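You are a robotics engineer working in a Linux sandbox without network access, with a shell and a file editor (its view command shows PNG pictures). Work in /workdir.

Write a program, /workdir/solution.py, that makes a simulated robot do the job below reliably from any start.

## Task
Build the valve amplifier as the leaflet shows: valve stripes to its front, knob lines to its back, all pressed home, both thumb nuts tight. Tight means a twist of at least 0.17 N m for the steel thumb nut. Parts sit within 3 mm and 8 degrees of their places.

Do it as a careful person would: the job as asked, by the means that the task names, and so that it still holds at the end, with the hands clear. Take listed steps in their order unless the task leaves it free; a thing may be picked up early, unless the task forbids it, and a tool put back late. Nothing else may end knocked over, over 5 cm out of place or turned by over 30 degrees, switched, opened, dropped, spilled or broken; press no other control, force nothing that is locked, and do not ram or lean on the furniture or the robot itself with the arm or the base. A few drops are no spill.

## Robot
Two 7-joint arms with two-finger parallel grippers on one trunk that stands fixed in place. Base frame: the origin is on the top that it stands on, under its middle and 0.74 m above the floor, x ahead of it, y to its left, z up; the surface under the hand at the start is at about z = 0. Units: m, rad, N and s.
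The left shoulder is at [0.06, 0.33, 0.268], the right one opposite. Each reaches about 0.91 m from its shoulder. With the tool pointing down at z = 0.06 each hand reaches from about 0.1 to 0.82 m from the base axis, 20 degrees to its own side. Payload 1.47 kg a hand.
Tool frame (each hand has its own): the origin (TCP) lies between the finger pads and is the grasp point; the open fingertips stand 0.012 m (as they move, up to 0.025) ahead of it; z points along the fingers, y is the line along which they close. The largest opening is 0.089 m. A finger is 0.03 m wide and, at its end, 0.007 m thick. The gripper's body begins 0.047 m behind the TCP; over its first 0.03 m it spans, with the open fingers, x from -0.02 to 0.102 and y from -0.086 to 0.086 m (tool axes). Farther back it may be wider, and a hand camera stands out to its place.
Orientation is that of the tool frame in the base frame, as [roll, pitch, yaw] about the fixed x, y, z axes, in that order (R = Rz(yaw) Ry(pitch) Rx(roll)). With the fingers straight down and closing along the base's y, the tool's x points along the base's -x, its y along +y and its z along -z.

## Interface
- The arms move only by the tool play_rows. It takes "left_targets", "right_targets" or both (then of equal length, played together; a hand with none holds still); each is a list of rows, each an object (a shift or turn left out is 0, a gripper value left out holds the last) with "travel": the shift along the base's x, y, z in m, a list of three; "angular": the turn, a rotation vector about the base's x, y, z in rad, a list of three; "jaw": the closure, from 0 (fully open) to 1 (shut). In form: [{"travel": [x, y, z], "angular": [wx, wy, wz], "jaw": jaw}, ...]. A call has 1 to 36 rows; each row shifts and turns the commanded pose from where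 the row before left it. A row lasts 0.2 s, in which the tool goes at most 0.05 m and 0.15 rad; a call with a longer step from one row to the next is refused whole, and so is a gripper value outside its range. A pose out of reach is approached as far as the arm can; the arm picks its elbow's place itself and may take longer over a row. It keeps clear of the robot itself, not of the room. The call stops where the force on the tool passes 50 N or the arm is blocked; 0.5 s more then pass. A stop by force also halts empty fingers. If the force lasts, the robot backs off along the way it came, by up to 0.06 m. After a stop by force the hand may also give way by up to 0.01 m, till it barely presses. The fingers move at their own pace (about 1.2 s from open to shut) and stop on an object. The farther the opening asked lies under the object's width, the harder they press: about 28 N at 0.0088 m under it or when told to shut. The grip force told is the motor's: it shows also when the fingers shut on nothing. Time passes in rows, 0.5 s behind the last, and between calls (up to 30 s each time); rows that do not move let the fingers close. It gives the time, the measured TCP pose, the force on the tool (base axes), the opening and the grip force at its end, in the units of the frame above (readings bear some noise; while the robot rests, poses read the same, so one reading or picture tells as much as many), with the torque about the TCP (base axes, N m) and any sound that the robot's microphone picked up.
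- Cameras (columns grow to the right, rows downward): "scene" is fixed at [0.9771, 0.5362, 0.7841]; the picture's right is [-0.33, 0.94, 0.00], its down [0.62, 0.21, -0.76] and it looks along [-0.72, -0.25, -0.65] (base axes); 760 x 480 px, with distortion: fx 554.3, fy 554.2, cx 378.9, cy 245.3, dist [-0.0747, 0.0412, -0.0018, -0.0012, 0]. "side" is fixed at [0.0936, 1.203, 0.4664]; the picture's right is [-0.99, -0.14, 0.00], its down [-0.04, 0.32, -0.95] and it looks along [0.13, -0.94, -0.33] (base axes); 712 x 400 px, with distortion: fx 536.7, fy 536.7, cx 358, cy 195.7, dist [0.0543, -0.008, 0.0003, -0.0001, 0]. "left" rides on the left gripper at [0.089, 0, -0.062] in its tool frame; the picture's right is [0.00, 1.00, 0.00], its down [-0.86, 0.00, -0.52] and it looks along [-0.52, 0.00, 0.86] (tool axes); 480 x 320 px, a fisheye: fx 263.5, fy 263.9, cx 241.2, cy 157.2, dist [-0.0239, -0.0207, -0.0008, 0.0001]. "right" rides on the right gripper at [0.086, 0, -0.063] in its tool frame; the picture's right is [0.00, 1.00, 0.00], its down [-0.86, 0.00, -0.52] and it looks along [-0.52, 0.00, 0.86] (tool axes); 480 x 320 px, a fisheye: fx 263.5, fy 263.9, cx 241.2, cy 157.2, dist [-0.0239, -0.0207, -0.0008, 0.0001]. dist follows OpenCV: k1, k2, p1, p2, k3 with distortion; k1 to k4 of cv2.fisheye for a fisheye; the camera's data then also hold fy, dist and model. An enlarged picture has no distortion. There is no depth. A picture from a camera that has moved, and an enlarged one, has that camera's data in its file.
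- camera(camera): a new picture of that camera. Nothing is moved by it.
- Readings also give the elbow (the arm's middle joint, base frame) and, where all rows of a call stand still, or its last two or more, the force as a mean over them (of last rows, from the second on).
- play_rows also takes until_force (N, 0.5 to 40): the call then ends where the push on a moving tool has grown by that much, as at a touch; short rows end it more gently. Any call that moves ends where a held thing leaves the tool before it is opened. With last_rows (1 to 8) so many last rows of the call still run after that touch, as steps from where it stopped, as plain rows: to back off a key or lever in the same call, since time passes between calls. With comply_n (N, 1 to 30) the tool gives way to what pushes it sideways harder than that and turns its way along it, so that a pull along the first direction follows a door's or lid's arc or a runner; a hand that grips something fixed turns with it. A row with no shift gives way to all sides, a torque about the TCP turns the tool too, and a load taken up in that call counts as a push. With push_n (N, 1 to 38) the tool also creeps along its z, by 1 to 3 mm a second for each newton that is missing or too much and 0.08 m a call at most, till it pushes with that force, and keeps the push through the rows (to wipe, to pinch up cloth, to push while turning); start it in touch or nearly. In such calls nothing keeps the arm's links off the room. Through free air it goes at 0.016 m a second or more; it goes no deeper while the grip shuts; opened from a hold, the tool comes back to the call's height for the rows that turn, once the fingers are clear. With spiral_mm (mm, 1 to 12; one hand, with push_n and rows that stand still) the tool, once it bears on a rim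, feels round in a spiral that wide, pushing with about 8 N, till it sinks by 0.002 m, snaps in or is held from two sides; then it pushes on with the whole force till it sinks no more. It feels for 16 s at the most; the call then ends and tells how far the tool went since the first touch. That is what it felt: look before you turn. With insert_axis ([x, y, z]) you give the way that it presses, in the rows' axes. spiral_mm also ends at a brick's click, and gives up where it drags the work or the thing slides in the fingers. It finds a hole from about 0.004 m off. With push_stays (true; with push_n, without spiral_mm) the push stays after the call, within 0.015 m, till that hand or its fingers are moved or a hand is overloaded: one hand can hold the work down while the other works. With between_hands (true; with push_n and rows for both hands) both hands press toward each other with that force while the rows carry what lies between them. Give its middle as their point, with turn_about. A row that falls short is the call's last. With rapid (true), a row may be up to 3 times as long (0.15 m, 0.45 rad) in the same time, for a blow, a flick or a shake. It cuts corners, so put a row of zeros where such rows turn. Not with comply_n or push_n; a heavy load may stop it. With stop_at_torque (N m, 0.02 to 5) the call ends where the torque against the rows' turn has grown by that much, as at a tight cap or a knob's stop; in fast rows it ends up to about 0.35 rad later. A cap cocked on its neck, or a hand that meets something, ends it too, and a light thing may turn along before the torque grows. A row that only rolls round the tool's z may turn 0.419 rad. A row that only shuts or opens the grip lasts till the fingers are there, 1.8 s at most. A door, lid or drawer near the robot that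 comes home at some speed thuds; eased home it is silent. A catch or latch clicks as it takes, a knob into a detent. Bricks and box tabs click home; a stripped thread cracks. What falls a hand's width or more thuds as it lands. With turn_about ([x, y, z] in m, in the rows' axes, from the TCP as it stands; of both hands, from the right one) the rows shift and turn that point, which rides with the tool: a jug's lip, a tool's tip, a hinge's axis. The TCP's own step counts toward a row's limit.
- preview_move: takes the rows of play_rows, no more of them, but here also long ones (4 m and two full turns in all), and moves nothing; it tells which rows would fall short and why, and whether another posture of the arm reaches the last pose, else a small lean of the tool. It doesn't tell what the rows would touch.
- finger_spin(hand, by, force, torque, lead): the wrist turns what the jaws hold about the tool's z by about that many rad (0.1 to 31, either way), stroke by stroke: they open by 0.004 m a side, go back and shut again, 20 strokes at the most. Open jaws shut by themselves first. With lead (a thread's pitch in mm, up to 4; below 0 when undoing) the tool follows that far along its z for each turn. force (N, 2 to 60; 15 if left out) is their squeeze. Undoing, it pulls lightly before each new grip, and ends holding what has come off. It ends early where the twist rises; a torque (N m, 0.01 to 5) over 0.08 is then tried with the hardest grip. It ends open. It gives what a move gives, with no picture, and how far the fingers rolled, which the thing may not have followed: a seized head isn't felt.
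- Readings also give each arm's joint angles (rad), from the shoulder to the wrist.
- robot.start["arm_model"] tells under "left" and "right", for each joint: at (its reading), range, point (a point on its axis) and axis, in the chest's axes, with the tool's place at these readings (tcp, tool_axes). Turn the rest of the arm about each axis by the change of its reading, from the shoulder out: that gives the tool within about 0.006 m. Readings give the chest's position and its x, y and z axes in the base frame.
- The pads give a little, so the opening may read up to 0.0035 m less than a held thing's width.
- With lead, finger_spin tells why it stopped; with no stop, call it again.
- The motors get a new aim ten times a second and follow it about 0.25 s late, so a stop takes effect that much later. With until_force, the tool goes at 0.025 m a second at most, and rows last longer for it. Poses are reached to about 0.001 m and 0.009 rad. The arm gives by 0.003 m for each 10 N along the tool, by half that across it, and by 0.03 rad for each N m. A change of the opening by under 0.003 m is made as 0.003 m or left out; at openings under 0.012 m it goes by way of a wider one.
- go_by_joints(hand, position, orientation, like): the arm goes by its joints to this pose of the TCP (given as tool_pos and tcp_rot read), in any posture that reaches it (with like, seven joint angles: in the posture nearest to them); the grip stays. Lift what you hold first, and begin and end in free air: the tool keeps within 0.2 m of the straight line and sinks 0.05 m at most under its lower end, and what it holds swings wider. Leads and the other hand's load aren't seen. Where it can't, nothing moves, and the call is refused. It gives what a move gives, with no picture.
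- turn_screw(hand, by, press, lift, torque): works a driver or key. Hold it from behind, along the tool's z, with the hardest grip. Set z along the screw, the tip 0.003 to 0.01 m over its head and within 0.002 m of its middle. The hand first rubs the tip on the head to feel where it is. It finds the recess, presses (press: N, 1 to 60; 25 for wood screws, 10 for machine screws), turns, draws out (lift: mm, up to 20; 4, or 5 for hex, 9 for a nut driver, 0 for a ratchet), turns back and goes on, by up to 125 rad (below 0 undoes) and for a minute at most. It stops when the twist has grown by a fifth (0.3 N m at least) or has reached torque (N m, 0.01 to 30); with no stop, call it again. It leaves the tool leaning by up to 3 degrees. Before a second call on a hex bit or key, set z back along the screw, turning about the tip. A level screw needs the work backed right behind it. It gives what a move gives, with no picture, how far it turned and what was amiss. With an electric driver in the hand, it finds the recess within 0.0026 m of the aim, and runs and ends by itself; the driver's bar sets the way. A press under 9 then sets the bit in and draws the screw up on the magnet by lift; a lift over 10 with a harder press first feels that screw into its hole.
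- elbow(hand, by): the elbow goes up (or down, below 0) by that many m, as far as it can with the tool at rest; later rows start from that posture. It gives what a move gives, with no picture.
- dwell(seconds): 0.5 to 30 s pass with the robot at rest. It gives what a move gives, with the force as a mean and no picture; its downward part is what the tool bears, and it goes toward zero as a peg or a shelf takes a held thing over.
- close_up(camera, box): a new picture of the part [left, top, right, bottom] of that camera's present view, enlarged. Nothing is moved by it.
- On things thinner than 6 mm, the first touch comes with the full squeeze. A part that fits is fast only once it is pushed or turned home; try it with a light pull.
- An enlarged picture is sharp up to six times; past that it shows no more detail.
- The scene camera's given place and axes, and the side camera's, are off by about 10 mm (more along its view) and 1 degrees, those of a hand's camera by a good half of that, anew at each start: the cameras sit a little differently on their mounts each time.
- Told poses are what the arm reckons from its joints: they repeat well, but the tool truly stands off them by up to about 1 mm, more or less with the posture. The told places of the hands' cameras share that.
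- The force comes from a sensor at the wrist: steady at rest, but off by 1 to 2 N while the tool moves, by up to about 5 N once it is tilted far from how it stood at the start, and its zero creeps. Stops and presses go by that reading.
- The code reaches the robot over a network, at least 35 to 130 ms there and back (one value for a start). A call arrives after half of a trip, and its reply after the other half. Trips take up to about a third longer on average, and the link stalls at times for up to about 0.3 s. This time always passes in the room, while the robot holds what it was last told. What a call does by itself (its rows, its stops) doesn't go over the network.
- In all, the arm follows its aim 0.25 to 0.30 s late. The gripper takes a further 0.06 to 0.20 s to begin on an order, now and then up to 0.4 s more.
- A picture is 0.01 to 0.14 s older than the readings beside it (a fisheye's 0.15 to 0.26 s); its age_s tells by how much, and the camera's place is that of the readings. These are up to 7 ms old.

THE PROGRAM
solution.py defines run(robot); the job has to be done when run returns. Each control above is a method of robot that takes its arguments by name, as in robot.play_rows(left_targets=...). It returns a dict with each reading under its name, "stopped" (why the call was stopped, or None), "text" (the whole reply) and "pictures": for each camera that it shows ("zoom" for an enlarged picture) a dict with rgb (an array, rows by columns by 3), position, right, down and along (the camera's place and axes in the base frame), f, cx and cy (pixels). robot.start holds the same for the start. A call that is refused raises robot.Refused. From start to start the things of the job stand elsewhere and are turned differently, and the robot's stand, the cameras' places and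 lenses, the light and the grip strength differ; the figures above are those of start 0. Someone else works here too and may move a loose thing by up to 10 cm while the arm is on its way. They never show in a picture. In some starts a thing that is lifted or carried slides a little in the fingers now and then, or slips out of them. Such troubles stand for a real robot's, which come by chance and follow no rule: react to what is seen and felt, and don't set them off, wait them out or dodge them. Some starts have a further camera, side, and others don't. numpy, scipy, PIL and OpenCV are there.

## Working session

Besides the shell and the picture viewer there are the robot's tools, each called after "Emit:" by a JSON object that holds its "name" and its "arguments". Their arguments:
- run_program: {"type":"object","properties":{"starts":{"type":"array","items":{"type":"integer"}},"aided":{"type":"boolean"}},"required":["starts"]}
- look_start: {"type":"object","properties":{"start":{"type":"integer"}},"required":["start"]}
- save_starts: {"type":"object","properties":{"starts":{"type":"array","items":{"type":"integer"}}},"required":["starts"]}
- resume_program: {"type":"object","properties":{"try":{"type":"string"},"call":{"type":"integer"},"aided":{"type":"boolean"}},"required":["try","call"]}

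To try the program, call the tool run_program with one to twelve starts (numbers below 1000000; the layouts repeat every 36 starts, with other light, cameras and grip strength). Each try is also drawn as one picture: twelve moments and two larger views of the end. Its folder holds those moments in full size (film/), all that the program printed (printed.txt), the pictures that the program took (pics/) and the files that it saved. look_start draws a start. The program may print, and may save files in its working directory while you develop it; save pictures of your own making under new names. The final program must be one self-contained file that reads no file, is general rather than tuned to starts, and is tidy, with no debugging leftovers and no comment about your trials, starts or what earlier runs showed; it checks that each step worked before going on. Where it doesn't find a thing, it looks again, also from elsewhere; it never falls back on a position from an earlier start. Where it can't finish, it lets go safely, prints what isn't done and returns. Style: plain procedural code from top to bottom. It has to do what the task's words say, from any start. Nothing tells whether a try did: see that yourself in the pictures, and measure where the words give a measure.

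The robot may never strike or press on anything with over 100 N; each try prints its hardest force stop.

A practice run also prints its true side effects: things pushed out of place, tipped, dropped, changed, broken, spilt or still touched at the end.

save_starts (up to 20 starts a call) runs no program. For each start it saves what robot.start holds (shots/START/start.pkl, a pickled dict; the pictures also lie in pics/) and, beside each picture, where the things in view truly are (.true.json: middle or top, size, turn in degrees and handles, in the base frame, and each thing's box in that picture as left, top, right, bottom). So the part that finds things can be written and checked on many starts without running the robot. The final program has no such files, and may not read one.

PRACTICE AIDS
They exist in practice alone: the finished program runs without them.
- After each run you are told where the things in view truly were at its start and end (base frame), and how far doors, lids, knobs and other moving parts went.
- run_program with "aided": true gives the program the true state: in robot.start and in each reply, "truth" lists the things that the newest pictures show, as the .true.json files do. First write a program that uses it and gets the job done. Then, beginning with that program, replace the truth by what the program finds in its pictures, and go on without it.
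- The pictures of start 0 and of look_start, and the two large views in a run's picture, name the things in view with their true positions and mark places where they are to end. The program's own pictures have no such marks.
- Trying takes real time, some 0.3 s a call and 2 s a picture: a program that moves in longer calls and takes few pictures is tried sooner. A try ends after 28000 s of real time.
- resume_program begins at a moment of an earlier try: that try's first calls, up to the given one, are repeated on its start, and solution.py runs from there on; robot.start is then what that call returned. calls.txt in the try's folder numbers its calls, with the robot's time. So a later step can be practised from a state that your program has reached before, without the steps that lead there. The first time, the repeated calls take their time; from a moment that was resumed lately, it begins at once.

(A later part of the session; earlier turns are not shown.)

```bash
cd /workdir && cat src/e_work.py
```

```text
# ---------------------------------------------------------------- picking up

CLEAR_MARK = 0.42


def extent(part):
    """The two ends of the part's axis."""
    return place_of(part, [[0, 0, 0], [0, 0, PARTS[part["kind"]]["height"]]])


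def close_look(hand, part, margin):
    kind = part["kind"]
    return zoom(hand, extent(part), PARTS[kind]["radius"] + (0.04 if kind == "guard" else margin))


def forget(part):
    S.loose = [t for t in S.loose if t is not part]
    S.last_seen[part["kind"]] = middle(part)


def examine(hand, part):
    """Brings what is known of a loose part up to date from close by."""
    view = screened(close_look(hand, part, 0.018), part)
    tilt = 0.02 if is_upright(part) else 0.1
    seen = locate(view, [part], 0.014, [0.002, 0.002, 0.004, tilt, tilt, max(tilt, 0.03)])
    if seen["score"] < CONVINCING - 0.04:
        forget(part)
        raise Setback(f"the {part['kind']} is not where it was")
    level = min((0.0, BOARD + 0.001 * (part["kind"] in VALVES), DECK), key=lambda z: abs(z - seen["p"][2]))
    if is_upright(seen) and abs(level - seen["p"][2]) < 0.004:
        ray = middle(seen) - view["at"]
        seen = shifted(seen, ray * (level - seen["p"][2]) / ray[2])
    part.update(seen)
    return view


def hold_pose(part, psi, lean):
    """The TCP's place for holding an upright part."""
    p = part["p"] + UP * (PARTS[part["kind"]]["grip"] - PAD) - PAD * orient(psi, lean)[:, 2]
    return np.r_[p[:2], max(p[2], 0.027)]


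def hover_height(kind):
    return max(0.045, PARTS[kind]["height"] - PARTS[kind]["grip"] + 0.05)


def choose_grasp(part, seat):
    """The cost, the hand, its headings at the part and at the seat, and its lean."""
    kind = part["kind"]
    goal, cloud, width = seated(kind, seat), obstacles(part), PARTS[kind]["width"]
    angles = np.radians(np.arange(0, 360, 10))
    pick_psi, seat_psi = heading(part["R"][:, 0]) + angles, heading(goal["R"][:, 0]) + angles
    rules = np.zeros((36, 36))
    if kind in MARKED:
        rules += 1000 * (1 - np.eye(36))
    if kind in VALVES:
        rules += 3 * np.maximum(0, abs(wrap(angles + np.pi / 2)) - 0.8)
    if kind == "guard":
        rules += 1000 * (np.arange(36) % 18 + np.arange(36)[:, None] % 18)
    options = []
    for hand in S.calibrated:
        cramped = kind not in VALVES and min(apart(t["p"], S.shoulder[hand]) for t in (part, goal)) < 0.2
        for lean in (0.0, -0.12, -0.24) if cramped else (0.0,):
            at_part, at_seat = (
                np.array([awkwardness(hand, cloud[apart(cloud, t["p"]) < 0.22], hold_pose(t, psi, lean), psi, lean,
                                      width + spare) for psi in psis])
                for t, psis, spare in ((part, pick_psi, 0.016), (goal, seat_psi, 0.008)))
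            winding = abs(wrist_turn(hand, part["p"], pick_psi)[:, None] - wrist_turn(hand, goal["p"], seat_psi))
            if apart(S.aim[hand][0], part["p"]) < 0.03:
                at_part += 0.3 * abs(wrap(pick_psi - attitude(hand)[0]))
            cost = rules + at_part[:, None] + at_seat + 0.15 * winding - 2 * lean + 0.3 * (hand in S.parked)
            i, j = np.unravel_index(cost.argmin(), cost.shape)
            options.append((cost[i, j], hand, pick_psi[i], seat_psi[j], lean))
    return min(options)


def pick_upright(part, seat):
    """Hovers over a part until its place and its mark are certain, and takes it as the seat needs it."""
    kind = part["kind"]
    _, hand, psi, seat_psi, lean = choose_grasp(part, seat)
    for _ in range(6):
        spot, viewer = hold_pose(part, psi, lean), (hand, psi)
        travel(hand, spot + UP * hover_height(kind), psi, lean, PARTS[kind]["width"] + 0.02)
        view = examine(hand, part)
        marked, contrast = read_mark(view, part) if kind in MARKED else (part, 1.0)
        part["R"] = marked["R"] if contrast > CLEAR_MARK else part["R"] @ turn(UP * 1.6)
        _, hand, psi, seat_psi, lean = choose_grasp(part, seat)
        same_view = hand == viewer[0] and (kind not in VALVES or abs(wrap(psi - viewer[1])) < 0.6)
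        if contrast > CLEAR_MARK and same_view and apart(spot, hold_pose(part, psi, lean)) < 0.008:
            part["R"] = turn(UP * (psi - seat_psi + heading(S.chassis["R"][:, 0])))
            return take(hand, part, hold_pose(part, psi, lean), psi, lean)
    raise Setback(f"the mark on the {kind} does not show")


def take(hand, part, p, psi, lean):
    """Goes down round a part, grips it and lifts it."""
    kind = part["kind"]
    width = PARTS[kind]["width"]
    travel(hand, p + UP * hover_height(kind), psi, lean, width + 0.02)
    touched = feel_along(hand, p - S.aim[hand][0], 5, 0.004)
    blocked = touched and tool(hand)[0][2] > p[2] + 0.008
    unloaded = upward_force(hand) if not touched else 0.0
    if not blocked:
        set_fingers(hand, 0.0)
    if blocked or abs(opening(hand) - width) > 0.004:
        set_fingers(hand, max(width, opening(hand)) + 0.012)
        S.failed_grips.append(middle(part))
        forget(part)
        raise Setback(f"the fingers missed the {kind}")
    p, R = tool(hand)
    load = thing(kind, (part["p"] - p) @ R, R.T @ part["R"])
    S.held[hand] = shifted(load, middle(load) * [0, -1, 0])
    forget(part)
    S.vacated.append(part)
    rise(hand, p[2] + 0.022, 0.008)
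    if unloaded - upward_force(hand) > (3.5 if kind == "guard" else 2.2):
        work_loose(hand, p, unloaded)


def work_loose(hand, p, unloaded):
    feel_along(hand, p - S.aim[hand][0], 6)
    let_go(hand)
    raise Setback("something came up with it")


def holds(hand):
    load = S.held[hand]
    return load is not None and abs(opening(hand) - PARTS[load["kind"]]["width"]) < 0.005


def inspect_load(hand, mark=True):
    """Sees how the part sits between the fingers now; tells how clearly its mark shows."""
    if not holds(hand):
        raise Setback("the part has left the fingers")
    p, R = tool(hand)
    kind = S.held[hand]["kind"]
    for _ in range(3):
        expected = carried(hand)
        view = close_look(hand, expected, 0.01)
        swung = [shifted(expected, 0, R[:, 1] * tilt) for tilt in (-0.15, 0.15, -0.3, 0.3)]
        slide, tilt = {"guard": (0.002, 0.015)}.get(kind, (0.0002, 0.15 * PARTS[kind]["height"] + 0.003))
        seen = track(view, expected, [0.001 + slide, slide, 0.0002, 0.002, 0.002, tilt], 0.02, swung, R.T[[0, 2, 1]])
        if seen["score"] < 0.2:
            raise Setback(f"the {kind} does not show between the fingers")
        contrast = 0.0
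        if kind in MARKED and mark:
            marked, contrast = read_mark(view, seen, 0.5)
            seen = marked if contrast > CLEAR_MARK else seen
        S.held[hand] = thing(kind, (seen["p"] - p) @ R, R.T @ seen["R"])
        if np.linalg.norm(middle(seen) - middle(expected)) < 0.005:
            break
    return contrast


def let_go(hand, spare=0.009):
    part = carried(hand)
    set_fingers(hand, PARTS[part["kind"]]["width"] + spare)
    S.held[hand] = None
    S.last_seen[part["kind"]] = middle(part)
    return part


# ---------------------------------------------------------------- standing up what has toppled

def righting_lean(load):
    """The lean at which the hand holds its load upright."""
    return np.arctan2(load["R"][0, 2], -load["R"][2, 2])


def resting_places(kind):
    """Where parts have stood and nothing stands now: cups for valves, level ground for the others."""
    places = []
    for part in S.vacated:
        cup = part["kind"] in VALVES and is_upright(part)
        level = not is_upright(part) or part["kind"] in ("knob", "cap", "shield") or part["kind"] == kind
        place = np.r_[middle(part)[:2], lowest(part)]
        if (cup if kind in VALVES else level and not cup) and place[2] < 0.03:
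            places.append(place)
    return [p for p in places if not is_taken(thing(kind, p, np.eye(3)))]


def release_pose(load, place, psi):
    """The TCP, lean, remaining tilt and fall for leaving the load at a place, as upright as the hand can."""
    width = PARTS[load["kind"]]["width"]
    wanted = righting_lean(load)
    lean = np.clip(wanted, -0.6, 1.25 if PARTS[load["kind"]]["height"] > 0.03 else 1.1)
    R = orient(psi, lean)
    part = thing(load["kind"], R @ load["p"], R @ load["R"])
    p = place - np.r_[part["p"][:2], lowest(part)]
    fall = max(0.0, 0.002 - (p[2] - place[2]) - underside(lean, width))
    return p + fall * UP, lean, abs(wanted - lean), fall


def ways_to_release(hand, load, cloud, places):
    """Costs, places and headings for leaving the load upright, the best first."""
    kind, ways = load["kind"], []
    for place, psi in product(places, np.radians(np.arange(0, 360, 20))):
        p, lean, tilt, fall = release_pose(load, place, psi)
        cost = 4 * tilt + 200 * fall + 100 * (tilt > (0.04 if kind in VALVES else 0.25 if kind == "shield" else 9))
        if cost < 100:
            cost += tilted_awkwardness(hand, cloud, p, psi, lean, PARTS[kind]["width"] + 0.014)
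        ways.append((cost, place, psi))
    return sorted(ways, key=lambda way: way[0])


def toppled_holds(part):
    """Poses of the hand round a toppled part, each with the part as the hand would then hold it."""
    kind = part["kind"]
    height, floor = PARTS[kind]["height"], lowest(part)
    ends = [part] + [shifted(part, 0, part["R"][:, 1] * np.pi)] * (kind == "shield")
    stations = (0.045, 0.058) if kind in VALVES else (0.033, 0.043) if kind == "shield" else (height / 2,)
    psis = np.arange(0, 2 * np.pi, np.pi if abs(part["R"][2, 2]) < 0.95 else np.pi / 4)
    for end, along, psi, lean, x in product(ends, stations, psis + heading(part["R"][:, 2]),
                                            (-0.6, -0.48, -0.34, -0.15, 0.0, 0.45, 0.8, 1.0, 1.1), (-0.007, 0.0, 0.007)):
        R, point = orient(psi, lean), place_of(end, UP * along)
        p = point - R @ [x, 0, 0.01]
        p[2] = max(p[2], floor + 0.002 - underside(lean, PARTS[kind]["width"]))
        across, _, ahead = (point - p) @ R
        if abs(across) < 0.009 and ahead < 0.02 and (x == 0 or height < 0.03):
            yield end, p, psi, lean, thing(kind, (end["p"] - p) @ R, R.T @ end["R"])


def choose_toppled_hold(part):
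    """The cost, the hand, the part by the end that is to go up, and the pose for gripping it."""
    kind = part["kind"]
    places = resting_places(kind)
    if kind not in VALVES and lowest(part) < 0.03:
        places.append(np.r_[middle(part)[:2], lowest(part)])
    if not places:
        raise Setback(f"there is no place to stand the {kind} up")
    around, others, holds = obstacles(), obstacles(part), []
    for hand, (end, p, psi, lean, load) in product(S.calibrated, toppled_holds(part)):
        _, _, tilt, fall = release_pose(load, places[0], 0.0)
        if tilt < 0.25 or PARTS[kind]["height"] < 0.03:
            cost = tilted_awkwardness(hand, around, p, psi, lean, PARTS[kind]["width"] + 0.018)
            holds.append((cost + 4 * tilt + 200 * fall, cost, hand, end, p, psi, lean, load))
    options = [(cost + ways_to_release(hand, load, others, places)[0][0], hand, end, p, psi, lean)
               for _, cost, hand, end, p, psi, lean, load in sorted(holds, key=lambda hold: hold[0])[:4]]
    return min(options, key=lambda option: option[0])


def pick_toppled(part):
    """Takes a toppled part with the hand leaning, so that the opposite lean stands it up."""
    kind = part["kind"]
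    for _ in range(3):
        cost, hand, end, p, psi, lean = choose_toppled_hold(part)
        if cost >= 100:
            raise Setback(f"the hand cannot get round the {kind} as it lies")
        part.update(end)
        travel(hand, p + UP * hover_height(kind), psi, lean, PARTS[kind]["width"] + 0.02)
        expected = dict(part)
        examine(hand, part)
        shift, skew = middle(part) - middle(expected), wrap(heading(part["R"][:, 2]) - heading(expected["R"][:, 2]))
        skew *= abs(part["R"][2, 2]) < 0.95
        if np.linalg.norm(shift) < 0.007 and abs(skew) < 0.25:
            p = middle(part) + turn(UP * skew) @ (p - middle(expected))
            return take(hand, part, p, psi + skew, lean)
    raise Setback(f"the {kind} does not lie still")


def put_down(hand):
    """Leaves the load standing on a free place, to be taken again from above."""
    kind = S.held[hand]["kind"]
    for cost, place, psi in ways_to_release(hand, S.held[hand], obstacles(), resting_places(kind))[:4]:
        p, lean, _, _ = release_pose(S.held[hand], place, psi)
        if cost < 100 and succeeds(travel, hand, p + 0.04 * UP - 0.035 * compass(psi) * (kind in VALVES), psi, lean):
            break
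    else:
        raise Setback(f"there is no way to put the {kind} down")
    if kind in VALVES:
        cup = thing("cup", place, np.eye(3))
        view = zoom(hand, place + 0.012 * UP, 0.03)
        view["screens"].append((carried(hand), BOXES[kind]))
        cup = locate(screened(view), [cup], 0.012, [0.002, 0.002, 0.0005, 0, 0, 0])
        place = np.r_[cup["p"][:2], place[2]] if cup["score"] > CONVINCING else place
    inspect_load(hand, False)
    p, lean, _, fall = release_pose(S.held[hand], place, psi)
    move(hand, [(p + 0.04 * UP, psi, lean), (p + 0.018 * UP, psi, lean)], 0.015)
    feel_along(hand, -UP * (0.018 if fall else 0.024), 3, 0.0015)
    if kind in VALVES and not sinks_to(hand, place[2]):
        raise Setback(f"the {kind} does not go into the cup")
    part = let_go(hand, 0.016)
    S.loose.append(thing(kind, np.r_[part["p"][:2], place[2]], turn(UP * heading(S.chassis["R"][:, 0]))))
    rise(hand, p[2] + 0.06, 0.012)


# ---------------------------------------------------------------- fitting

def carry_pose(hand, seat, lift=0.0):
    """The pose that holds the load upright over its seat, and turned as the leaflet shows it."""
    load = S.held[hand]
    lean = righting_lean(load)
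    psi = heading(S.chassis["R"][:, 0]) - heading(orient(0.0, lean) @ load["R"][:, 0])
    return place_of(S.chassis, seat) + lift * UP - orient(psi, lean) @ load["p"], psi, lean


def can_be_fitted(hand, seat):
    """Whether the load can go onto its seat the way it is held."""
    kind = S.held[hand]["kind"]
    p, psi, lean = carry_pose(hand, seat)
    return (not is_tilted(lean) and is_upright(S.vacated[-1])
            and awkwardness(hand, obstacles(), p, psi, lean, PARTS[kind]["width"] + 0.004) < 20)


def recheck_chassis(hand, spot):
    """The chassis as a picture of the part of it round a spot shows it."""
    view = screened(zoom(hand, spot, 0.055))
    if S.held[hand]:
        view["screens"].append((carried(hand), BOXES[S.held[hand]["kind"]]))
    seen = track(view, S.chassis, [0.0005, 0.0005, 0, 0, 0, 0.002], 0.006)
    return seen if seen["score"] > CONVINCING else None


def refind_chassis():
    view = look_at(place_of(S.chassis, [[-0.16, 0, DECK], [0.16, 0, DECK]]), 0.08)
    guesses = [shifted(S.chassis, 0, UP * yaw) for yaw in np.arange(-0.5, 0.51, 0.05)]
    spread = [0.003, 0.003, 0, 0, 0, 0.02]
    seen = best_of([track(screened(view), S.chassis, spread, 0.02), locate(view, guesses, 0.1, spread, 8)])
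    if seen["score"] < CONVINCING - 0.04:
        raise Setback("the chassis does not show")
    S.chassis = seen


def aim_at_stud(hand, seat):
    stud = thing("stud", place_of(S.chassis, [*seat[:2], GUARD_TOP]), np.eye(3))
    view = zoom(hand, stud["p"] + 0.006 * UP, 0.015)
    view["screens"].append((carried(hand), BOXES["nut"]))
    seen = locate(view, [stud], 0.004, [0.002, 0.002, 0, 0, 0, 0])
    if seen["score"] > CONVINCING:
        S.chassis = shifted(S.chassis, seen["p"] - stud["p"])


def is_down(hand, level):
    """Whether the load's foot is at this level rather than on the rim over it."""
    return abs(carried(hand)["p"][2] - level) < 0.4 * min(PARTS[S.held[hand]["kind"]]["entry"], 0.013)


def sinks_to(hand, level):
    """Eases the load from a rim down to a level, feeling for the hole if need be."""
    for _ in range(3):
        height = carried(hand)["p"][2] - level
        if height > 0.002:
            feel_along(hand, -UP * (height + 0.006), 9, max(0.001, height / 20))
        if is_down(hand, level) or height < 0 or not holds(hand):
            break
        play(hand, [{}] * 8, push_n=8, spiral_mm=4, insert_axis=[0, 0, -1])
    return is_down(hand, level) and holds(hand)


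def lower_onto(hand, seat):
    """Brings the load over its seat, lines it up by sight and lowers it by touch."""
    kind = S.held[hand]["kind"]
    entry = PARTS[kind]["entry"]
    for _ in range(4):
        hover = carry_pose(hand, seat, entry + 0.02)
        travel(hand, *hover)
        inspect_load(hand)
        if not can_be_fitted(hand, seat):
            raise Setback("the part has shifted too far in the fingers")
        chassis = recheck_chassis(hand, place_of(S.chassis, seat) + UP * entry)
        if chassis is None:
            refind_chassis()
            continue
        S.chassis = chassis if kind != "guard" else S.chassis
        if kind == "nut":
            aim_at_stud(hand, seat)
        if np.linalg.norm(carry_pose(hand, seat, entry + 0.02)[0] - hover[0]) < 0.005:
            break
    else:
        raise Setback("the part cannot be lined up with its seat")
    move(hand, [carry_pose(hand, seat, entry + 0.004)], 0.008)
    touched = feel_along(hand, -UP * (entry + 0.012), 3, 0.0015)
    if not is_down(hand, seat[2]):
        inspect_load(hand)
    beside = apart(carried(hand)["p"], place_of(S.chassis, seat)) > 0.003
    if beside or not touched or not sinks_to(hand, seat[2]):
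        raise Setback("the part does not go down onto its seat")


def straighten(hand, seat):
    """Centres the entered part and turns its mark right."""
    for _ in range(3):
        inspect_load(hand)
        p, psi, lean = carry_pose(hand, seat)
        here, skew = S.aim[hand][0], abs(wrap(psi - attitude(hand)[0]))
        if skew > 0.03 or apart(p, here) > 0.001:
            move(hand, [(np.r_[p[:2], here[2]], psi, lean)], 0.004)
        if skew < 0.06:
            return


def press_home(hand, seat):
    """Pushes until the part is heard to snap in."""
    kind = S.held[hand]["kind"]
    for force in (25, 30, 35):
        if S.snapped:
            return
        if kind in MARKED:
            straighten(hand, seat)
        play(hand, [{}] * 8, push_n=force, insert_axis=[0, 0, -1])
        if not S.snapped:
            regrip(hand, seat)
    if not S.snapped:
        raise Setback("the part does not snap in")


def regrip(hand, seat):
    """Lets the entered part right itself, and takes hold of it squarely again."""
    psi, lean = attitude(hand)
    part = let_go(hand, 0.008)
    part = thing(part["kind"], np.r_[place_of(S.chassis, seat)[:2], part["p"][2]], turn(UP * heading(part["R"][:, 0])))
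    move(hand, [(hold_pose(part, psi, lean), psi, lean)], 0.004)
    set_fingers(hand, 0.0)
    p, R = tool(hand)
    S.held[hand] = thing(part["kind"], (part["p"] - p) @ R, R.T @ part["R"])


def tighten(hand, seat):
    """Spins the nut down until the wrist feels the twist, and sees that it has come down."""
    let_go(hand)
    centre, home = place_of(S.chassis, seat), (*seat[:2], GUARD_TOP + 0.0005)
    for strokes_done in range(7):
        move(hand, [(np.r_[centre[:2], 0.196], attitude(hand)[0], 0.0)], 0.008)
        reply = act("finger_spin", hand=hand, by=31, force=15, torque=0.25, lead=1.0)
        S.aim[hand] = tool(hand)
        if reply["stopped"] or strokes_done > 2:
            nut = inspect_seat(hand, "nut", home)
            if nut["score"] < CONVINCING:
                raise Setback("the nut is not on its stud")
            if "torque" in (reply["stopped"] or "") and nut["p"][2] < home[2] + 0.004:
                return
    S.loose.append(nut)
    raise Setback("the nut does not come tight")


def inspect_seat(hand, kind, seat):
    """The part as it shows on its seat once the hand is off it."""
    rise(hand, seat[2] + PARTS[kind]["height"] + 0.05, 0.02)
    rest(hand)
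    if kind in SNAPPING:
        S.chassis = recheck_chassis(hand, place_of(S.chassis, seat)) or S.chassis
    goal = seated(kind, seat)
    view = screened(close_look(hand, goal, 0.02), S.chassis)
    seen = track(view, goal, [0.001, 0.001, 0.002, 0.02, 0.02, 0.01], 0.006)
    marked, contrast = read_mark(view, seen, 0.6) if kind in MARKED else (seen, 0.0)
    return marked if contrast > CLEAR_MARK else seen


def correct_mark(hand, kind, seat):
    """Checks the line or stripe of a part that is home, and turns the part if that is off."""
    for _ in range(3):
        skew = wrap(heading(inspect_seat(hand, kind, seat)["R"][:, 0]) - heading(S.chassis["R"][:, 0]))
        if abs(skew) < 0.1:
            return
        psi, lean = attitude(hand)
        feel_along(hand, hold_pose(seated(kind, seat), psi, lean) - S.aim[hand][0], 5, 0.004)
        set_fingers(hand, 0.0)
        play(hand, [{"angular": [0.0, 0.0, -skew / 8]}] * 8, stop_at_torque=0.3)
        set_fingers(hand, PARTS[kind]["width"] + 0.009)
    print(f"The mark on the {kind} may be askew.")


def fit_load(hand, seat):
    """Puts the load in its place, makes it fast and checks the result."""
    kind = S.held[hand]["kind"]
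    S.snapped = False
    try:
        lower_onto(hand, seat)
        if kind in SNAPPING:
            press_home(hand, seat)
    except Setback:
        if not (S.snapped and kind in SNAPPING):
            raise
    if kind == "nut":
        return tighten(hand, seat)
    if S.held[hand]:
        let_go(hand)
    if kind in MARKED:
        return succeeds(correct_mark, hand, kind, seat)
    seen = inspect_seat(hand, kind, seat)
    if kind in SNAPPING:
        return
    if seen["score"] < CONVINCING:
        raise Setback(f"the {kind} does not show on its seat")
    ends = [[-0.145, 0, 0], [0.145, 0, 0]] if kind == "guard" else [[0, 0, 0]]
    if abs(place_of(seen, ends)[:, 2] - seat[2]).max() > 0.005:
        S.loose.append(seen)
        raise Setback(f"the {kind} is not down on its seat")


# ---------------------------------------------------------------- the job

def next_part(kind):
    """The part of this kind to use next; one that stands comes first."""
    if not any(t["kind"] == kind for t in S.loose):
        search_for(kind)
    parts = [t for t in S.loose if t["kind"] == kind]
    if not parts:
        raise Setback(f"no {kind} is to be found")
    return min(parts, key=lambda t: apart(t["p"], S.chassis["p"]) + (not is_upright(t)))


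def recover():
    """After a setback: notes what the hands still hold, lifts them clear and finds the chassis again."""
    for hand in HANDS:
        S.aim[hand] = tool(hand)
        if S.held[hand] and not holds(hand):
            let_go(hand)
        if hand not in S.parked:
            rise(hand, S.aim[hand][0][2] + 0.02, 0.005)
            rise(hand, 0.25)


def carry_out(name, kind, seat):
    for _ in range(10):
        try:
            hand = next((h for h in HANDS if S.held[h]), None)
            if hand is None:
                part = next_part(kind)
                pick_upright(part, seat) if is_upright(part) else pick_toppled(part)
            elif can_be_fitted(hand, seat):
                return fit_load(hand, seat)
            else:
                put_down(hand)
        except Setback as setback:
            print(f"{name}: {setback}")
            recover()
    raise Setback(f"the {name} would not go on")


def run(robot):
    begin(robot)
    try:
        survey()
        for step in STEPS:
            carry_out(*step)
            S.fitted.append(step)
    except Setback as setback:
        print("Stopped:", setback)
    for hand in HANDS:
        succeeds(park, hand)
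    undone = [name for name, _, _ in STEPS[len(S.fitted):]]
    print("Not done: " + ", ".join(undone) if undone else "The amplifier is built.")
```

```bash
cd /workdir && cat src/dev.py src/nospin.py ed.py off.py p.sh; cat r5.py r4.py; ls runs
```

```text
# ======== development wrapper ========
import pickle, sys, time, traceback, builtins, re
_LOG = open('log.txt', 'w')
_PICS = open('pics.pkl', 'wb')
_N = [0]
TRUTH = {}
NAMES = {'cream knob': 'knob', 'red lamp cap': 'cap', 'short valve': 'short', 'tall valve': 'tall', 'fat valve': 'fat', 'valve shield': 'shield', 'valve guard': 'guard', 'steel thumb nut': 'nut', 'amplifier chassis': 'chassis'}
def _true(kind, p):
    out = []
    for t in TRUTH.get('last') or []:
        if NAMES.get(t['name']) == kind:
            c = np.array(t['centre']); out.append((np.linalg.norm(c - p), c, t['yaw'], t['tilt']))
    return min(out, key=lambda a: a[0]) if out else None
def _desc(t):
    if not t or 'kind' not in t: return 'nothing'
    m = middle(t); tilt = np.degrees(np.arccos(np.clip(t['R'][2, 2], -1, 1))); yaw = np.degrees(heading(t['R'][:, 0]))
    s = f"{t['kind']} sc {t.get('score', 0):.2f} at {m.round(4).tolist()} yaw {yaw:.0f} tilt {tilt:.0f}"
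    tr = _true(t['kind'], m)
    if tr:
        e = (m - tr[1]) * 1000 * ([1, 1, 0] if t['kind'] == 'chassis' else 1)
        s += f" ERR {e.round(1).tolist()} yaw {np.degrees(wrap(np.radians(yaw - tr[2]))):.1f} truetilt {tr[3]}"
    return s
def log(*a):
    builtins.print(f"[{S.now['time_s']:.0f}s c{_N[0]}]", *[np.round(x, 4).tolist() if isinstance(x, (np.ndarray, np.floating, float)) else x for x in a], file=_LOG, flush=True)
def print(*a):
    log('PRINT', *a); builtins.print(f"{S.now['time_s']:.0f}s", *[str(x)[:130] for x in a])
def _stack(skip):
    return [f.name for f in traceback.extract_stack()[:-2] if f.name not in skip + ('run', 'carry_out', 'succeeds', '<module>', '<listcomp>', 'wrapped') and not f.name.startswith('_')]
_act, _snapshot, _run = act, snapshot, run
def act(control, **a):
    _N[0] += 1
    r = _act(control, **a)
    if 'truth' in r: TRUTH['last'] = r['truth']
    if control not in ('camera', 'close_up', 'preview_move'):
        h = a.get('hand') or ('left' if 'left_targets' in a else 'right')
        extra = ' '.join(l for l in r['text'].split('\n') if not l.startswith(('left_', 'right_', 'chest', 'time_s', 'stops so far')) and 'joints allow' not in l)
        extra = re.sub(r'the commanded pose.*|stopped in row \d+ \(\w+ hand\):', '', extra).replace('the force on the tool changed by as much as was asked', 'TOUCH').replace('tool went since the first touch', 'went')
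        log(' .', '/'.join(_stack(('play', 'move'))[-2:]), h[0], r[h + '_tool_pos'], 'F', r[h + '_wrist_force'], 'w', r[h + '_gripper_width'], 'q3,7', r[h + '_joint angles'][2], r[h + '_joint angles'][6], extra[:230])
    return r
def snapshot(hand, box=None):
    v = _snapshot(hand, box)
    d = dict(v, cache={}, rgb=cv2.imencode('.png', v['rgb'])[1], truth=TRUTH.get('last'), stack=_stack(('zoom', 'close_look')), call=_N[0], time=S.now['time_s'], opening=opening(hand),
             state=dict(trim=dict(S.trim), chassis=S.chassis, leaflet=S.leaflet, loose=S.loose, fitted=S.fitted, held=S.held, vacated=S.vacated, calibrated=S.calibrated))
    pickle.dump(d, _PICS); _PICS.flush()
    return v
def _wrap(name, after):
    f = globals()[name]
    def wrapped(*a, **k):
        r = f(*a, **k); after(r, *a); return r
    globals()[name] = wrapped
_wrap('confirmed', lambda r, g: log('CONFIRMED', _desc(r), 'guess %.2f' % g['score']))
_wrap('calibrate', lambda r, h: log('CALIB', h, S.trim[h] * 1000, _desc(S.chassis)))
_wrap('recognise', lambda r, v, g: log('RECOGNISE', g['kind'], 'T' * g['toppled'], '%.2f' % g['score'], middle(g).round(3), '->', _desc(r)))
_wrap('survey', lambda r: log('STOCK', sorted(t['kind'] + '(T)' * (not is_upright(t)) for t in S.loose), 'leaflet', S.leaflet and S.leaflet['p'], 'cpu', time.process_time()))
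_wrap('examine', lambda r, h, p: log('EXAMINE', _desc(p)))
_wrap('read_mark', lambda r, *a: log('  mark %.2f yaw %.1f' % (r[1], np.degrees(heading(r[0]['R'][:, 0])))))
_wrap('choose_grasp', lambda r, p, s: log('  grasp', r[0], r[1], np.degrees(r[2:4]).round(), r[4]))
_wrap('choose_toppled_hold', lambda r, p: log('  HOLD', r[0], r[1], r[3], np.degrees(r[4:]).round()))
_wrap('inspect_load', lambda r, h, *a: log('LOAD', _desc(carried(h)), 'in tool', S.held[h]['p'] * 1000))
_wrap('recheck_chassis', lambda r, *a: log('CHASSIS', _desc(r)))
_wrap('inspect_seat', lambda r, h, k, s: log('SEAT', _desc(r), 'MISS', (local(seated(k, s), r['p']) * 1000).round(1), 'skew %.1f' % np.degrees(wrap(heading(r['R'][:, 0]) - heading(S.chassis['R'][:, 0])))))
_wrap('carry_out', lambda r, n, k, s: log('DONE', n, 'snap' * S.snapped))
def run(robot):
    t0 = time.time()
    pickle.dump({k: v for k, v in robot.start.items()}, open('start.pkl', 'wb'))
    try:
        _run(robot)
    finally:
        log('END cpu', time.process_time(), 'real', time.time() - t0)
def _nospin(hand, seat):
    let_go(hand); inspect_seat(hand, 'nut', seat)
tighten = _nospin
class F:
    def __init__(s,name): s.path='/workdir/src/'+name+'.py'; s.t=open(s.path).read()
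    def rep(s,a,b):
        assert s.t.count(a)==1,(a,s.t.count(a)); s.t=s.t.replace(a,b); open(s.path,'w').write(s.t); return s
    def fn(s,name,new):
        import re
        m=re.search(r'^def '+name+r'\(.*?(?=^\S(?<!\))|\Z)',s.t,re.S|re.M); a=m.start()
        m2=re.compile(r'\n\n\n(?=\S)|\Z').search(s.t,a); tail=s.t[m2.start():]
        s.t=s.t[:a]+new.strip('\n')+(tail if tail else '\n') if new else s.t[:a]+tail[3:]
        open(s.path,'w').write(s.t); return s
"""offline harness: exec the sources, give helpers"""
import sys, time
from data import *
def boot(*files):
    G = sys.modules['__main__'].__dict__
    for f in ('a_core', 'b_vision') + files: exec(compile(open(f'/workdir/src/{f}.py').read(), f, 'exec'), G)
    src = open('/workdir/src/aided.py').read(); exec(src[:src.index('def absorb')], G)
    G['log'] = print
    return G
class Fake:
    class Refused(Exception): pass
    def __init__(s, run): s.start = start(run)
def draw(view, parts, G=None, col=(0, 255, 0), img=None):
    G = sys.modules['__main__'].__dict__
    img = view['rgb'].copy() if img is None else img
    for p in parts:
        e = G['visible_edges'](view, p)
        if len(e):
            for u, v in G['project'](view, G['place_of'](p, e[:, 0])): img[int(round(v)), int(round(u))] = col
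    return img
def prep(v, T=None):
    G = sys.modules['__main__'].__dict__
    v['cache'] = {}
    if 'opening' in v: v['screens'] = [(v['tool'], G['finger_boxes'](v['opening']))]
    return G['retrimmed'](v, T[v['run'], v['hand']]) if T else v
RUNS = [f'015_start{s}' for s in (36, 38, 39, 42, 43, 51, 52, 55, 57, 60, 62, 70)]

RUNS2 = [f'017_start{s}' for s in (72, 74, 75, 77, 78, 88)]
def restore(v):
    S = sys.modules['__main__'].S
    st = v['state']; S.trim = dict(st['trim'])
    for k in ('chassis', 'leaflet', 'loose', 'fitted', 'held', 'vacated', 'calibrated'): setattr(S, k, st.get(k, []))
    return prep(v)
p () 
{ 
    awk -v a=$2 -v b=$3 '{match($2,/c[0-9]+/); n=substr($2,RSTART+1,RLENGTH-1)+0; if(n>=a&&n<=b) print}' runs/$1/log.txt | sed 's/the commanded pose.*//; s/stopped in row [0-9]* (left hand)://' | cut -c1-${4:-230};
    echo
}
from off import *
boot('c_shapes','d_find','e_work')
T=pickle.load(open('trims.pkl','rb'))
rows=[]
def balanced(view,part):
    edges=visible_edges(view,part)
    if len(edges)<20: return 0.
    uv,across=in_picture(view,part,edges); slack=max(1.0,0.0003/pixel_size(view,part['p']))
    r=responses(view,uv,across,np.linspace(-slack,slack,5)).max(1)
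    W=np.array([(across@compass(a)[:2])**6 for a in np.arange(6)*np.pi/6])
    return float((W@r/(W.sum(1)+1)).min())
KINDS=[k for k in PARTS if k!='guard']
def run_view(v,centre,level,TT,only=None):
    sv=screened(v)
    for kind in only or KINDS:
        for top in (False,True):
            shapes=toppled_poses(kind,level) if top else [rested(kind,np.eye(3),level)]
            f=locate(sv,[shifted(s,centre*[1,1,0]) for s in shapes],.018,[.003,.003,.001]+[.15*top]*3,2)
            if f['score']<.25: continue
            near=[t for t in TT if t['kind'] in PARTS and np.linalg.norm(middle(t)-middle(f))<.03]
            ok=any(t['kind']==kind and np.linalg.norm(middle(t)-middle(f))<.008 and (t['tilt']>30)==top for t in near)
            rows.append(dict(run=v['run'],call=v['call'],part=f,top=top,ok=ok,near=[t['kind'] for t in near],bal=balanced(sv,f)))
for run in sys.argv[2:]:
    begin(Fake(run))
    for v in load(run,lambda d:'take_stock' in d['stack']):
        restore(v); v=prep(v); c=v['at']+v['axes'][:,2]*(0.025-v['at'][2])/v['axes'][2,2]
        if abs(local(S.chassis,c))[:2].__lt__([.2,.13]).all(): continue
        run_view(v,c,.005,true_things(v['truth']))
pickle.dump(rows,open(sys.argv[1],'wb'))
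from off import *
boot('c_shapes','d_find','e_work')
T=pickle.load(open('trims.pkl','rb'))
from collections import defaultdict
out=defaultdict(list); poses=[]
for run in RUNS+RUNS2:
    begin(Fake(run))
    for v in load(run,lambda d:d['dist'] is None and d['call']<95 and d.get('truth')):
        v=restore(v) if run in RUNS2 else prep(v,T)
        if v['at'][2]<.3 or v['f']<900: continue
        TT=true_things(v['truth']); S.loose=[t for t in TT if t['kind'] in PARTS]; S.fitted=[]; S.chassis=([t for t in TT if t['kind']=='chassis']+[None])[0]; S.leaflet=None
        for t in S.loose:
            if t['kind']=='guard' or not in_frame(v,place_of(t,HULLS[t['kind']]),0).all(): continue
            sv=screened(v,t)
            if t['tilt']>30: G=[shifted(s,middle(t)*[1,1,0]) for s in toppled_poses(t['kind'],middle(t)[2]-PARTS[t['kind']]['radius'])]
            else: G=[t]
            f=locate(sv,G,.012,[.003,.003,.001]+[.1*(t['tilt']>3)]*3)
            if f['score']<.3 or hidden(sv,middle(f)[None])[0]: continue
            poses.append((run,v['call'],dict(f,tilt=t['tilt'])))
            h=PARTS[t['kind']]['height']; k=t['kind']+'T'*(t['tilt']>30)
            light=np.median(v['rgb'][::8,::8])
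            bands={'knob':[(0,h,.003)],'cap':[(.01,.0165,0)],'nut':[(h-.0002,h,.005)],'shield':[(0,h,.019)]}.get(t['kind'],[(.014,.029,.015),(h-.009,h,0)])
            for i,b in enumerate(bands):
                c=tint(v,f,*b); out[k,i].append([c[0]/c[1],c[2]/c[1],c[1]/light])
            if t['kind'] in VALVES:
                c=np.median(colours_at(v,f,np.linspace(.042,h-.02,12)[:,None]*UP),0)+2; out[k,'axis'].append([c[0]/c[1],c[2]/c[1],c[1]/light])
pickle.dump(poses,open('poses.pkl','wb'))
for k,a in sorted(out.items(),key=str):
    a=np.array(a); n=len(a); a=a[~np.isnan(a).any(1)]
    print(k,n,len(a),' | '.join(nm+' '+' '.join('%.2f'%q for q in np.percentile(a[:,i],[0,3,50,97,100])) for i,nm in enumerate(('r/g','b/g','g/l'))))
003_start1
004_start1
005_start1
006_start1
007_start1
008_start1
009_start1
010_start1
011_start1
012_start1
013_start40
013_start41
014_start40
015_start36
015_start38
015_start39
015_start42
015_start43
015_start51
015_start52
015_start55
015_start57
015_start60
015_start62
015_start70
016_start1
017_start72
017_start74
017_start75
017_start77
017_start78
017_start88
018_start55
019_start55
020_start55
```

```bash
cd /workdir; cat mock.py data.py; cat r6.py; sed -n 1,80p src/aided.py
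```

```text
"""kinematic mock with truth perception: exercises the flow's logic and the planners"""
from off import *
import json
boot('c_shapes','d_find','e_work')
def layout(s):
    T={}
    for f in glob.glob(f'shots/{s}/pics/*.true.json'):
        d=json.load(open(f)); d=d if isinstance(d,list) else d.get('things') or d.get('truth')
        for t in true_things(d): T[t['kind'],tuple(t['p'].round(2))]=t
    return list(T.values())
class Mock(Fake):
    def __init__(s): s.start=start(RUNS[0]); s.now=dict(s.start); s.t=0
    def put(s,h,p,R):
        s.now=dict(s.now,text='heard: snap' if s.snap else '',stopped=s.stop); s.now[h+'_tool_pos']=list(p); s.now[h+'_tcp_rot']=Rotation.from_matrix(R).as_euler('xyz')
        psi=heading(R[:,1])+np.pi/2; lean=np.arctan2(R[:,2]@compass(psi),-R[2,2]); q,ok=posture(h,p,psi,lean); s.now[h+'_joint angles']=list(q)
        if not ok: print('   IK fail',h,p.round(3),round(psi,2),round(lean,2))
        return s.now
    def go_by_joints(s,hand,position,orientation,like): s.snap=s.stop=None; s.t+=4; return s.put(hand,np.array(position),Rotation.from_euler('xyz',orientation).as_matrix())
    def finger_spin(s,**k): return dict(stopped='torque',text='')
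    def play_rows(s,**k):
        h='left' if 'left_targets' in k else 'right'; p,R=S.aim[h]; s.snap='push_n' in k; s.stop=None; rows=k[h+'_targets']; s.t+=.5+.2*len(rows); assert 1<=len(rows)<=36; json.dumps(k)
        for r in rows:
            assert np.linalg.norm(r.get('travel',0))<=.05 and np.linalg.norm(r.get('angular',0))<=.15
            p,R=p+r.get('travel',0.),turn(r.get('angular',np.zeros(3)))@R
            if 'jaw' in r: s.now[h+'_gripper_width']=(1-r['jaw'])*OPEN if r['jaw']<1 else PARTS[s.kind]['width'] if s.kind else 0
        if 'until_force' in k and S.held[h]: p=p+UP*(.008 if s.caller()=='lower_onto' else .006); s.stop='touch'
        return s.put(h,p,R)
    def caller(s):
        import traceback; return traceback.extract_stack()[-6].name
def zoom(*a): return dict(screens=[],at=np.array([0,0,1.]))
screened=lambda v,*a:v
def examine(h,p): S.robot.kind=p['kind']
read_mark=lambda v,p,*a:(p,1.)
inspect_load=lambda *a:1.
recheck_chassis=lambda *a:S.chassis
aim_at_stud=lambda *a:None
track=locate=lambda v,p,*a:dict(p[0] if isinstance(p,list) else p,score=1.)
def search_for(k): print('search',k)
def say(name,fmt):
    f=globals()[name]
    def w(*a):
        t=time.time(); r=f(*a); fmt(r,time.time()-t,*a); return r
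    globals()[name]=w
def setup(s):
    R=Mock(); R.kind=None; begin(R); T=layout(s)
    S.chassis=[t for t in T if t['kind']=='chassis'][0]; S.leaflet=([t for t in T if t['kind']=='leaflet']+[None])[0]; S.loose=[t for t in T if t['kind'] in PARTS]
    S.calibrated=[h for h in HANDS if apart(S.chassis['p'],S.shoulder[h])<.53]; return R
if __name__=='__main__':
  say('take',lambda r,t,h,part,p,psi,lean:print(f"{h[0]}:{part['kind']} {np.degrees(wrist_turn(h,p,psi)):.0f}/{lean:.2f}",end=' '))
  say('lower_onto',lambda r,t,h,seat:print(f"-> {np.degrees(wrist_turn(h,S.aim[h][0],attitude(h)[0])):.0f} c{awkwardness(h,obstacles(),S.aim[h][0],*attitude(h),opening(h)+.008):.1f} |",end=' '))
  say('choose_toppled_hold',lambda r,t,p:print(f"\n  HOLD {r[0]:.1f} {t:.1f}s",end=' '))
  say('put_down',lambda r,t,h:print(f"PUT {S.loose[-1]['p'].round(2)} {np.degrees(wrist_turn(h,S.aim[h][0],attitude(h)[0])):.0f}/{attitude(h)[1]:.2f} {t:.1f}s"))
  for s in map(int,sys.argv[1:]):
    R=setup(s); t0=time.time(); print('==',s)
    try:
        for step in STEPS: carry_out(*step); S.fitted.append(step)
    except Setback as e: print('STOP',e)
    print('\n cpu %.0f sim %.0f'%(time.time()-t0,R.t))
import pickle, glob, cv2, numpy as np
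def load(run, pred=None):
    out = []
    with open(f'/workdir/runs/{run}/pics.pkl', 'rb') as f:
        while True:
            try: d = pickle.load(f)
            except Exception: break
            if pred is None or pred(d):
                d['rgb'] = cv2.imdecode(d['rgb'], 1); d['run'] = run; out.append(d)
    return out
def start(run): return pickle.load(open(f'/workdir/runs/{run}/start.pkl', 'rb'))
def sheet(imgs, cols, w, out='/workdir/v/a.png', labels=None):
    T = []
    for i, im in enumerate(imgs):
        im = cv2.resize(im, (w, int(round(w * im.shape[0] / im.shape[1]))), interpolation=cv2.INTER_AREA if im.shape[1] > w else cv2.INTER_CUBIC)
        if labels is not None:
            im = im.copy()
            for j, l in enumerate(str(labels[i]).split('\n')):
                cv2.putText(im, l, (2, 11 + 12 * j), 0, .38, (0, 0, 0), 3); cv2.putText(im, l, (2, 11 + 12 * j), 0, .38, (255, 255, 0), 1)
        T.append(im)
    h = max(t.shape[0] for t in T); rows = (len(T) + cols - 1) // cols
    M = np.zeros((rows * h, cols * w, 3), np.uint8)
    for i, t in enumerate(T): M[i // cols * h:i // cols * h + t.shape[0], i % cols * w:i % cols * w + w] = t
    cv2.imwrite(out, M[..., ::-1])
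from off import *
boot('c_shapes','d_find','e_work')
R=pickle.load(open('n1.pkl','rb'))+pickle.load(open('n2.pkl','rb'))
R=[r for r in R if not r['ok'] and r['bal']>.33 and r['part']['kind'] not in r['near']]
R.sort(key=lambda r:-r['bal']); seen=[];ims=[];labs=[]
V={(v['run'],v['call']):v for run in {r['run'] for r in R} for v in load(run,lambda d:'take_stock' in d['stack'])}
begin(Fake(RUNS2[0]))
for r in R:
    key=(r['run'],r['part']['kind'],r['top'],tuple((middle(r['part'])[:2]/.02).round()))
    if key in seen: continue
    seen.append(key); v=restore(V[r['run'],r['call']]); f=r['part']
    im=draw(v,[f]); u,w=project(v,middle(f)).astype(int); q=170 if PARTS[f['kind']]['height']>.03 else 75
    im=cv2.getRectSubPix(im,(2*q,2*q),(float(u),float(w)))
    ims.append(im); labs.append(f"{f['kind']}{'T'*r['top']} {f['score']:.2f}/{r['bal']:.2f} {r['run'][-2:]} c{r['call']}")
print(len(ims)); sheet(ims[:40],8,190,labels=labs)


NAMES = {'cream knob': 'knob', 'red lamp cap': 'cap', 'short valve': 'short', 'tall valve': 'tall', 'fat valve': 'fat', 'valve shield': 'shield', 'valve guard': 'guard', 'steel thumb nut': 'nut', 'amplifier chassis': 'chassis', 'amplifier leaflet': 'leaflet'}
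def true_things(T=None):
    out = []
    for t in (T if T is not None else TRUTH['last']):
        k = NAMES.get(t['name'])
        if not k: continue
        R = turn(UP * np.radians(t['yaw'])); c = np.array(t['centre'])
        if k == 'chassis': p = c * [1, 1, 0]
        elif k == 'leaflet': p = c * [1, 1, 0] - R[:, 1] * .0965; R = R @ turn([1.1, 0, 0])
        else:
            if t['tilt'] > 30: R = R @ turn([-np.radians(t['tilt']), 0, 0])
            p = c - R[:, 2] * PARTS[k]['height'] / 2
        out.append(thing(k, p, R, tilt=t['tilt']))
    return out
def absorb(skip=None):
    for t in true_things():
        if t['kind'] == 'chassis':
            if S.chassis and apart(S.chassis['p'], t['p']) > .002: log('CHASSIS MOVED', S.chassis['p'], t['p'])
            S.chassis = t
        elif t['kind'] == 'leaflet': S.leaflet = t
        elif middle(t)[2] < .062 and not any(apart(middle(t), middle(o)) < .012 for o in S.loose): S.loose.append(t)
def scan(hand, centre, psi, zooms=True):
    take_turn(hand); lean = .32
    R = orient(psi, lean); p = np.r_[centre[:2], .45] - R @ S.mount[hand][0]
    if hand in S.parked or S.aim[hand][0][2] < .3 or apart(S.aim[hand][0], p) > .3 or abs(wrap(attitude(hand)[0] - psi)) > 1: swing(hand, p, psi, lean)
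    move(hand, [(p, psi, lean)], width=0.)
    if opening(hand) > .005: set_fingers(hand, 0)
    S.tag = 'survey'; snapshot(hand); absorb(); T = true_things()
    for u in (55, 225): snapshot(hand, [u, 0, u + 200, 200]); absorb()
    view = camera_at(hand, *tool(hand))
    for t in T if zooms else ():
        if t['kind'] in ('leaflet',): continue
        c = middle(t) if t['kind'] != 'chassis' else place_of(t, UP * .065); uv = project(view, c)
        if 70 < uv[0] < 410 and 12 < uv[1] < 190:
            S.tag = ('near', t['kind'], c)
            if t['kind'] == 'chassis': zoom(hand, place_of(t, [[-.12, 0, .065], [.12, 0, .065]]), .02)
            elif t['kind'] == 'guard': zoom(hand, place_of(t, [[-.16, 0, 0], [.16, 0, 0]]), .03)
            else: zoom(hand, c + np.random.randn(3) * .004, .06)
def survey():
    for y in (.7, .5, .3, .1, -.1): scan('left', np.array([.38, y, 0]), np.pi / 2 if y > .2 else -np.pi / 2)
    if S.chassis['p'][1] < .1:
        for y in (-.3, -.5): scan('right', np.array([.38, y, 0]), -np.pi / 2)
def calibrate(hand):
    c = place_of(S.chassis, [0, 0, SOCKET_TOP]); az = bearing(hand, c); S.tag = 'calib'
    for psi, z in ((-2.1, .25), (-2.1, .14), (0, .14), (2.1, .14), (2.1, .25), (0, .25)):
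        p = np.r_[c[:2], z] - compass(az + psi) * (.04 if z > .2 else 0)
        travel(hand, p, az + psi, 0, width=OPEN); rest(hand)
        zoom(hand, place_of(S.chassis, [[-.052, 0, SOCKET_TOP], [.052, 0, SOCKET_TOP]]), .03)
    S.calibrated.add(hand)
def choose(part, kind, seat):
    d = PARTS[kind]; goal = seated(kind, seat); cloud = obstacles([part]); best = None
    a, b = part['p'] + UP * d['grip'], goal['p'] + UP * d['grip']
    angles = np.radians(np.arange(0, 360, 10)); yaw, gyaw = heading(part['R'][:, 0]), heading(goal['R'][:, 0])
    ca = np.array([clearance(cloud, a, yaw + x, 0, d['width'] + .016) for x in angles]); cb = np.array([clearance(cloud, b, gyaw + x, 0, d['width'] + .008) for x in angles])
    for hand in HANDS:
        sa = np.array([strain(hand, a + .05 * UP, yaw + x) for x in angles]); sb = np.array([strain(hand, b + .05 * UP, gyaw + x) for x in angles])
        A = np.maximum(0, .012 - ca) * 300 + sa ** 2 * 2 + (sa > 1) * 10; B = np.maximum(0, .012 - cb) * 300 + sb ** 2 * 2 + (sb > 1) * 10
        C = A[:, None] + B[None] + .15 * abs(wrist_turn(hand, a, yaw + angles)[:, None] - wrist_turn(hand, b, gyaw + angles)[None]) + .3 * (hand in S.parked) + 3 * (hand not in S.calibrated)
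        if kind in VALVES or kind == 'knob': C = C + (1 - np.eye(36)) * 1e3
        if kind in VALVES: C = C + 3 * np.maximum(0, abs(wrap(angles + np.pi / 2)) - .9)[:, None]
        if kind == 'guard':
            ok = np.isin(np.arange(36), (0, 18)); C = C + (1 - np.outer(ok, ok)) * 1e3
        i, j = np.unravel_index(C.argmin(), C.shape)
        if best is None or C[i, j] < best[0]: best = (C[i, j], hand, yaw + angles[i], gyaw + angles[j], ca[i], cb[j], sa[i], sb[j])
    log('choose', kind, *best); return best[1:4]
def nearest(kind, p):
    T = [t for t in true_things() if t['kind'] == kind]
    return min(T, key=lambda t: np.linalg.norm(t['p'] - p)) if T else None
def do(name, kind, seat):
    d = PARTS[kind]
    C = [t for t in S.loose if t['kind'] == kind and t['R'][2, 2] > .9]
    if not C: log('NO PART', name); return True
    part = max(C, key=lambda t: middle(t)[2] * 0 - apart(t['p'], S.chassis['p']))
    for k in range(3):
        hand, psi, gpsi = choose(part, kind, seat)
        a = part['p'] + UP * d['grip']; lift = max(.045, d['height'] - d['grip'] + .05)
        travel(hand, a + UP * lift, psi, width=d['width'] + .02)
        S.tag = ('pick', kind)
```

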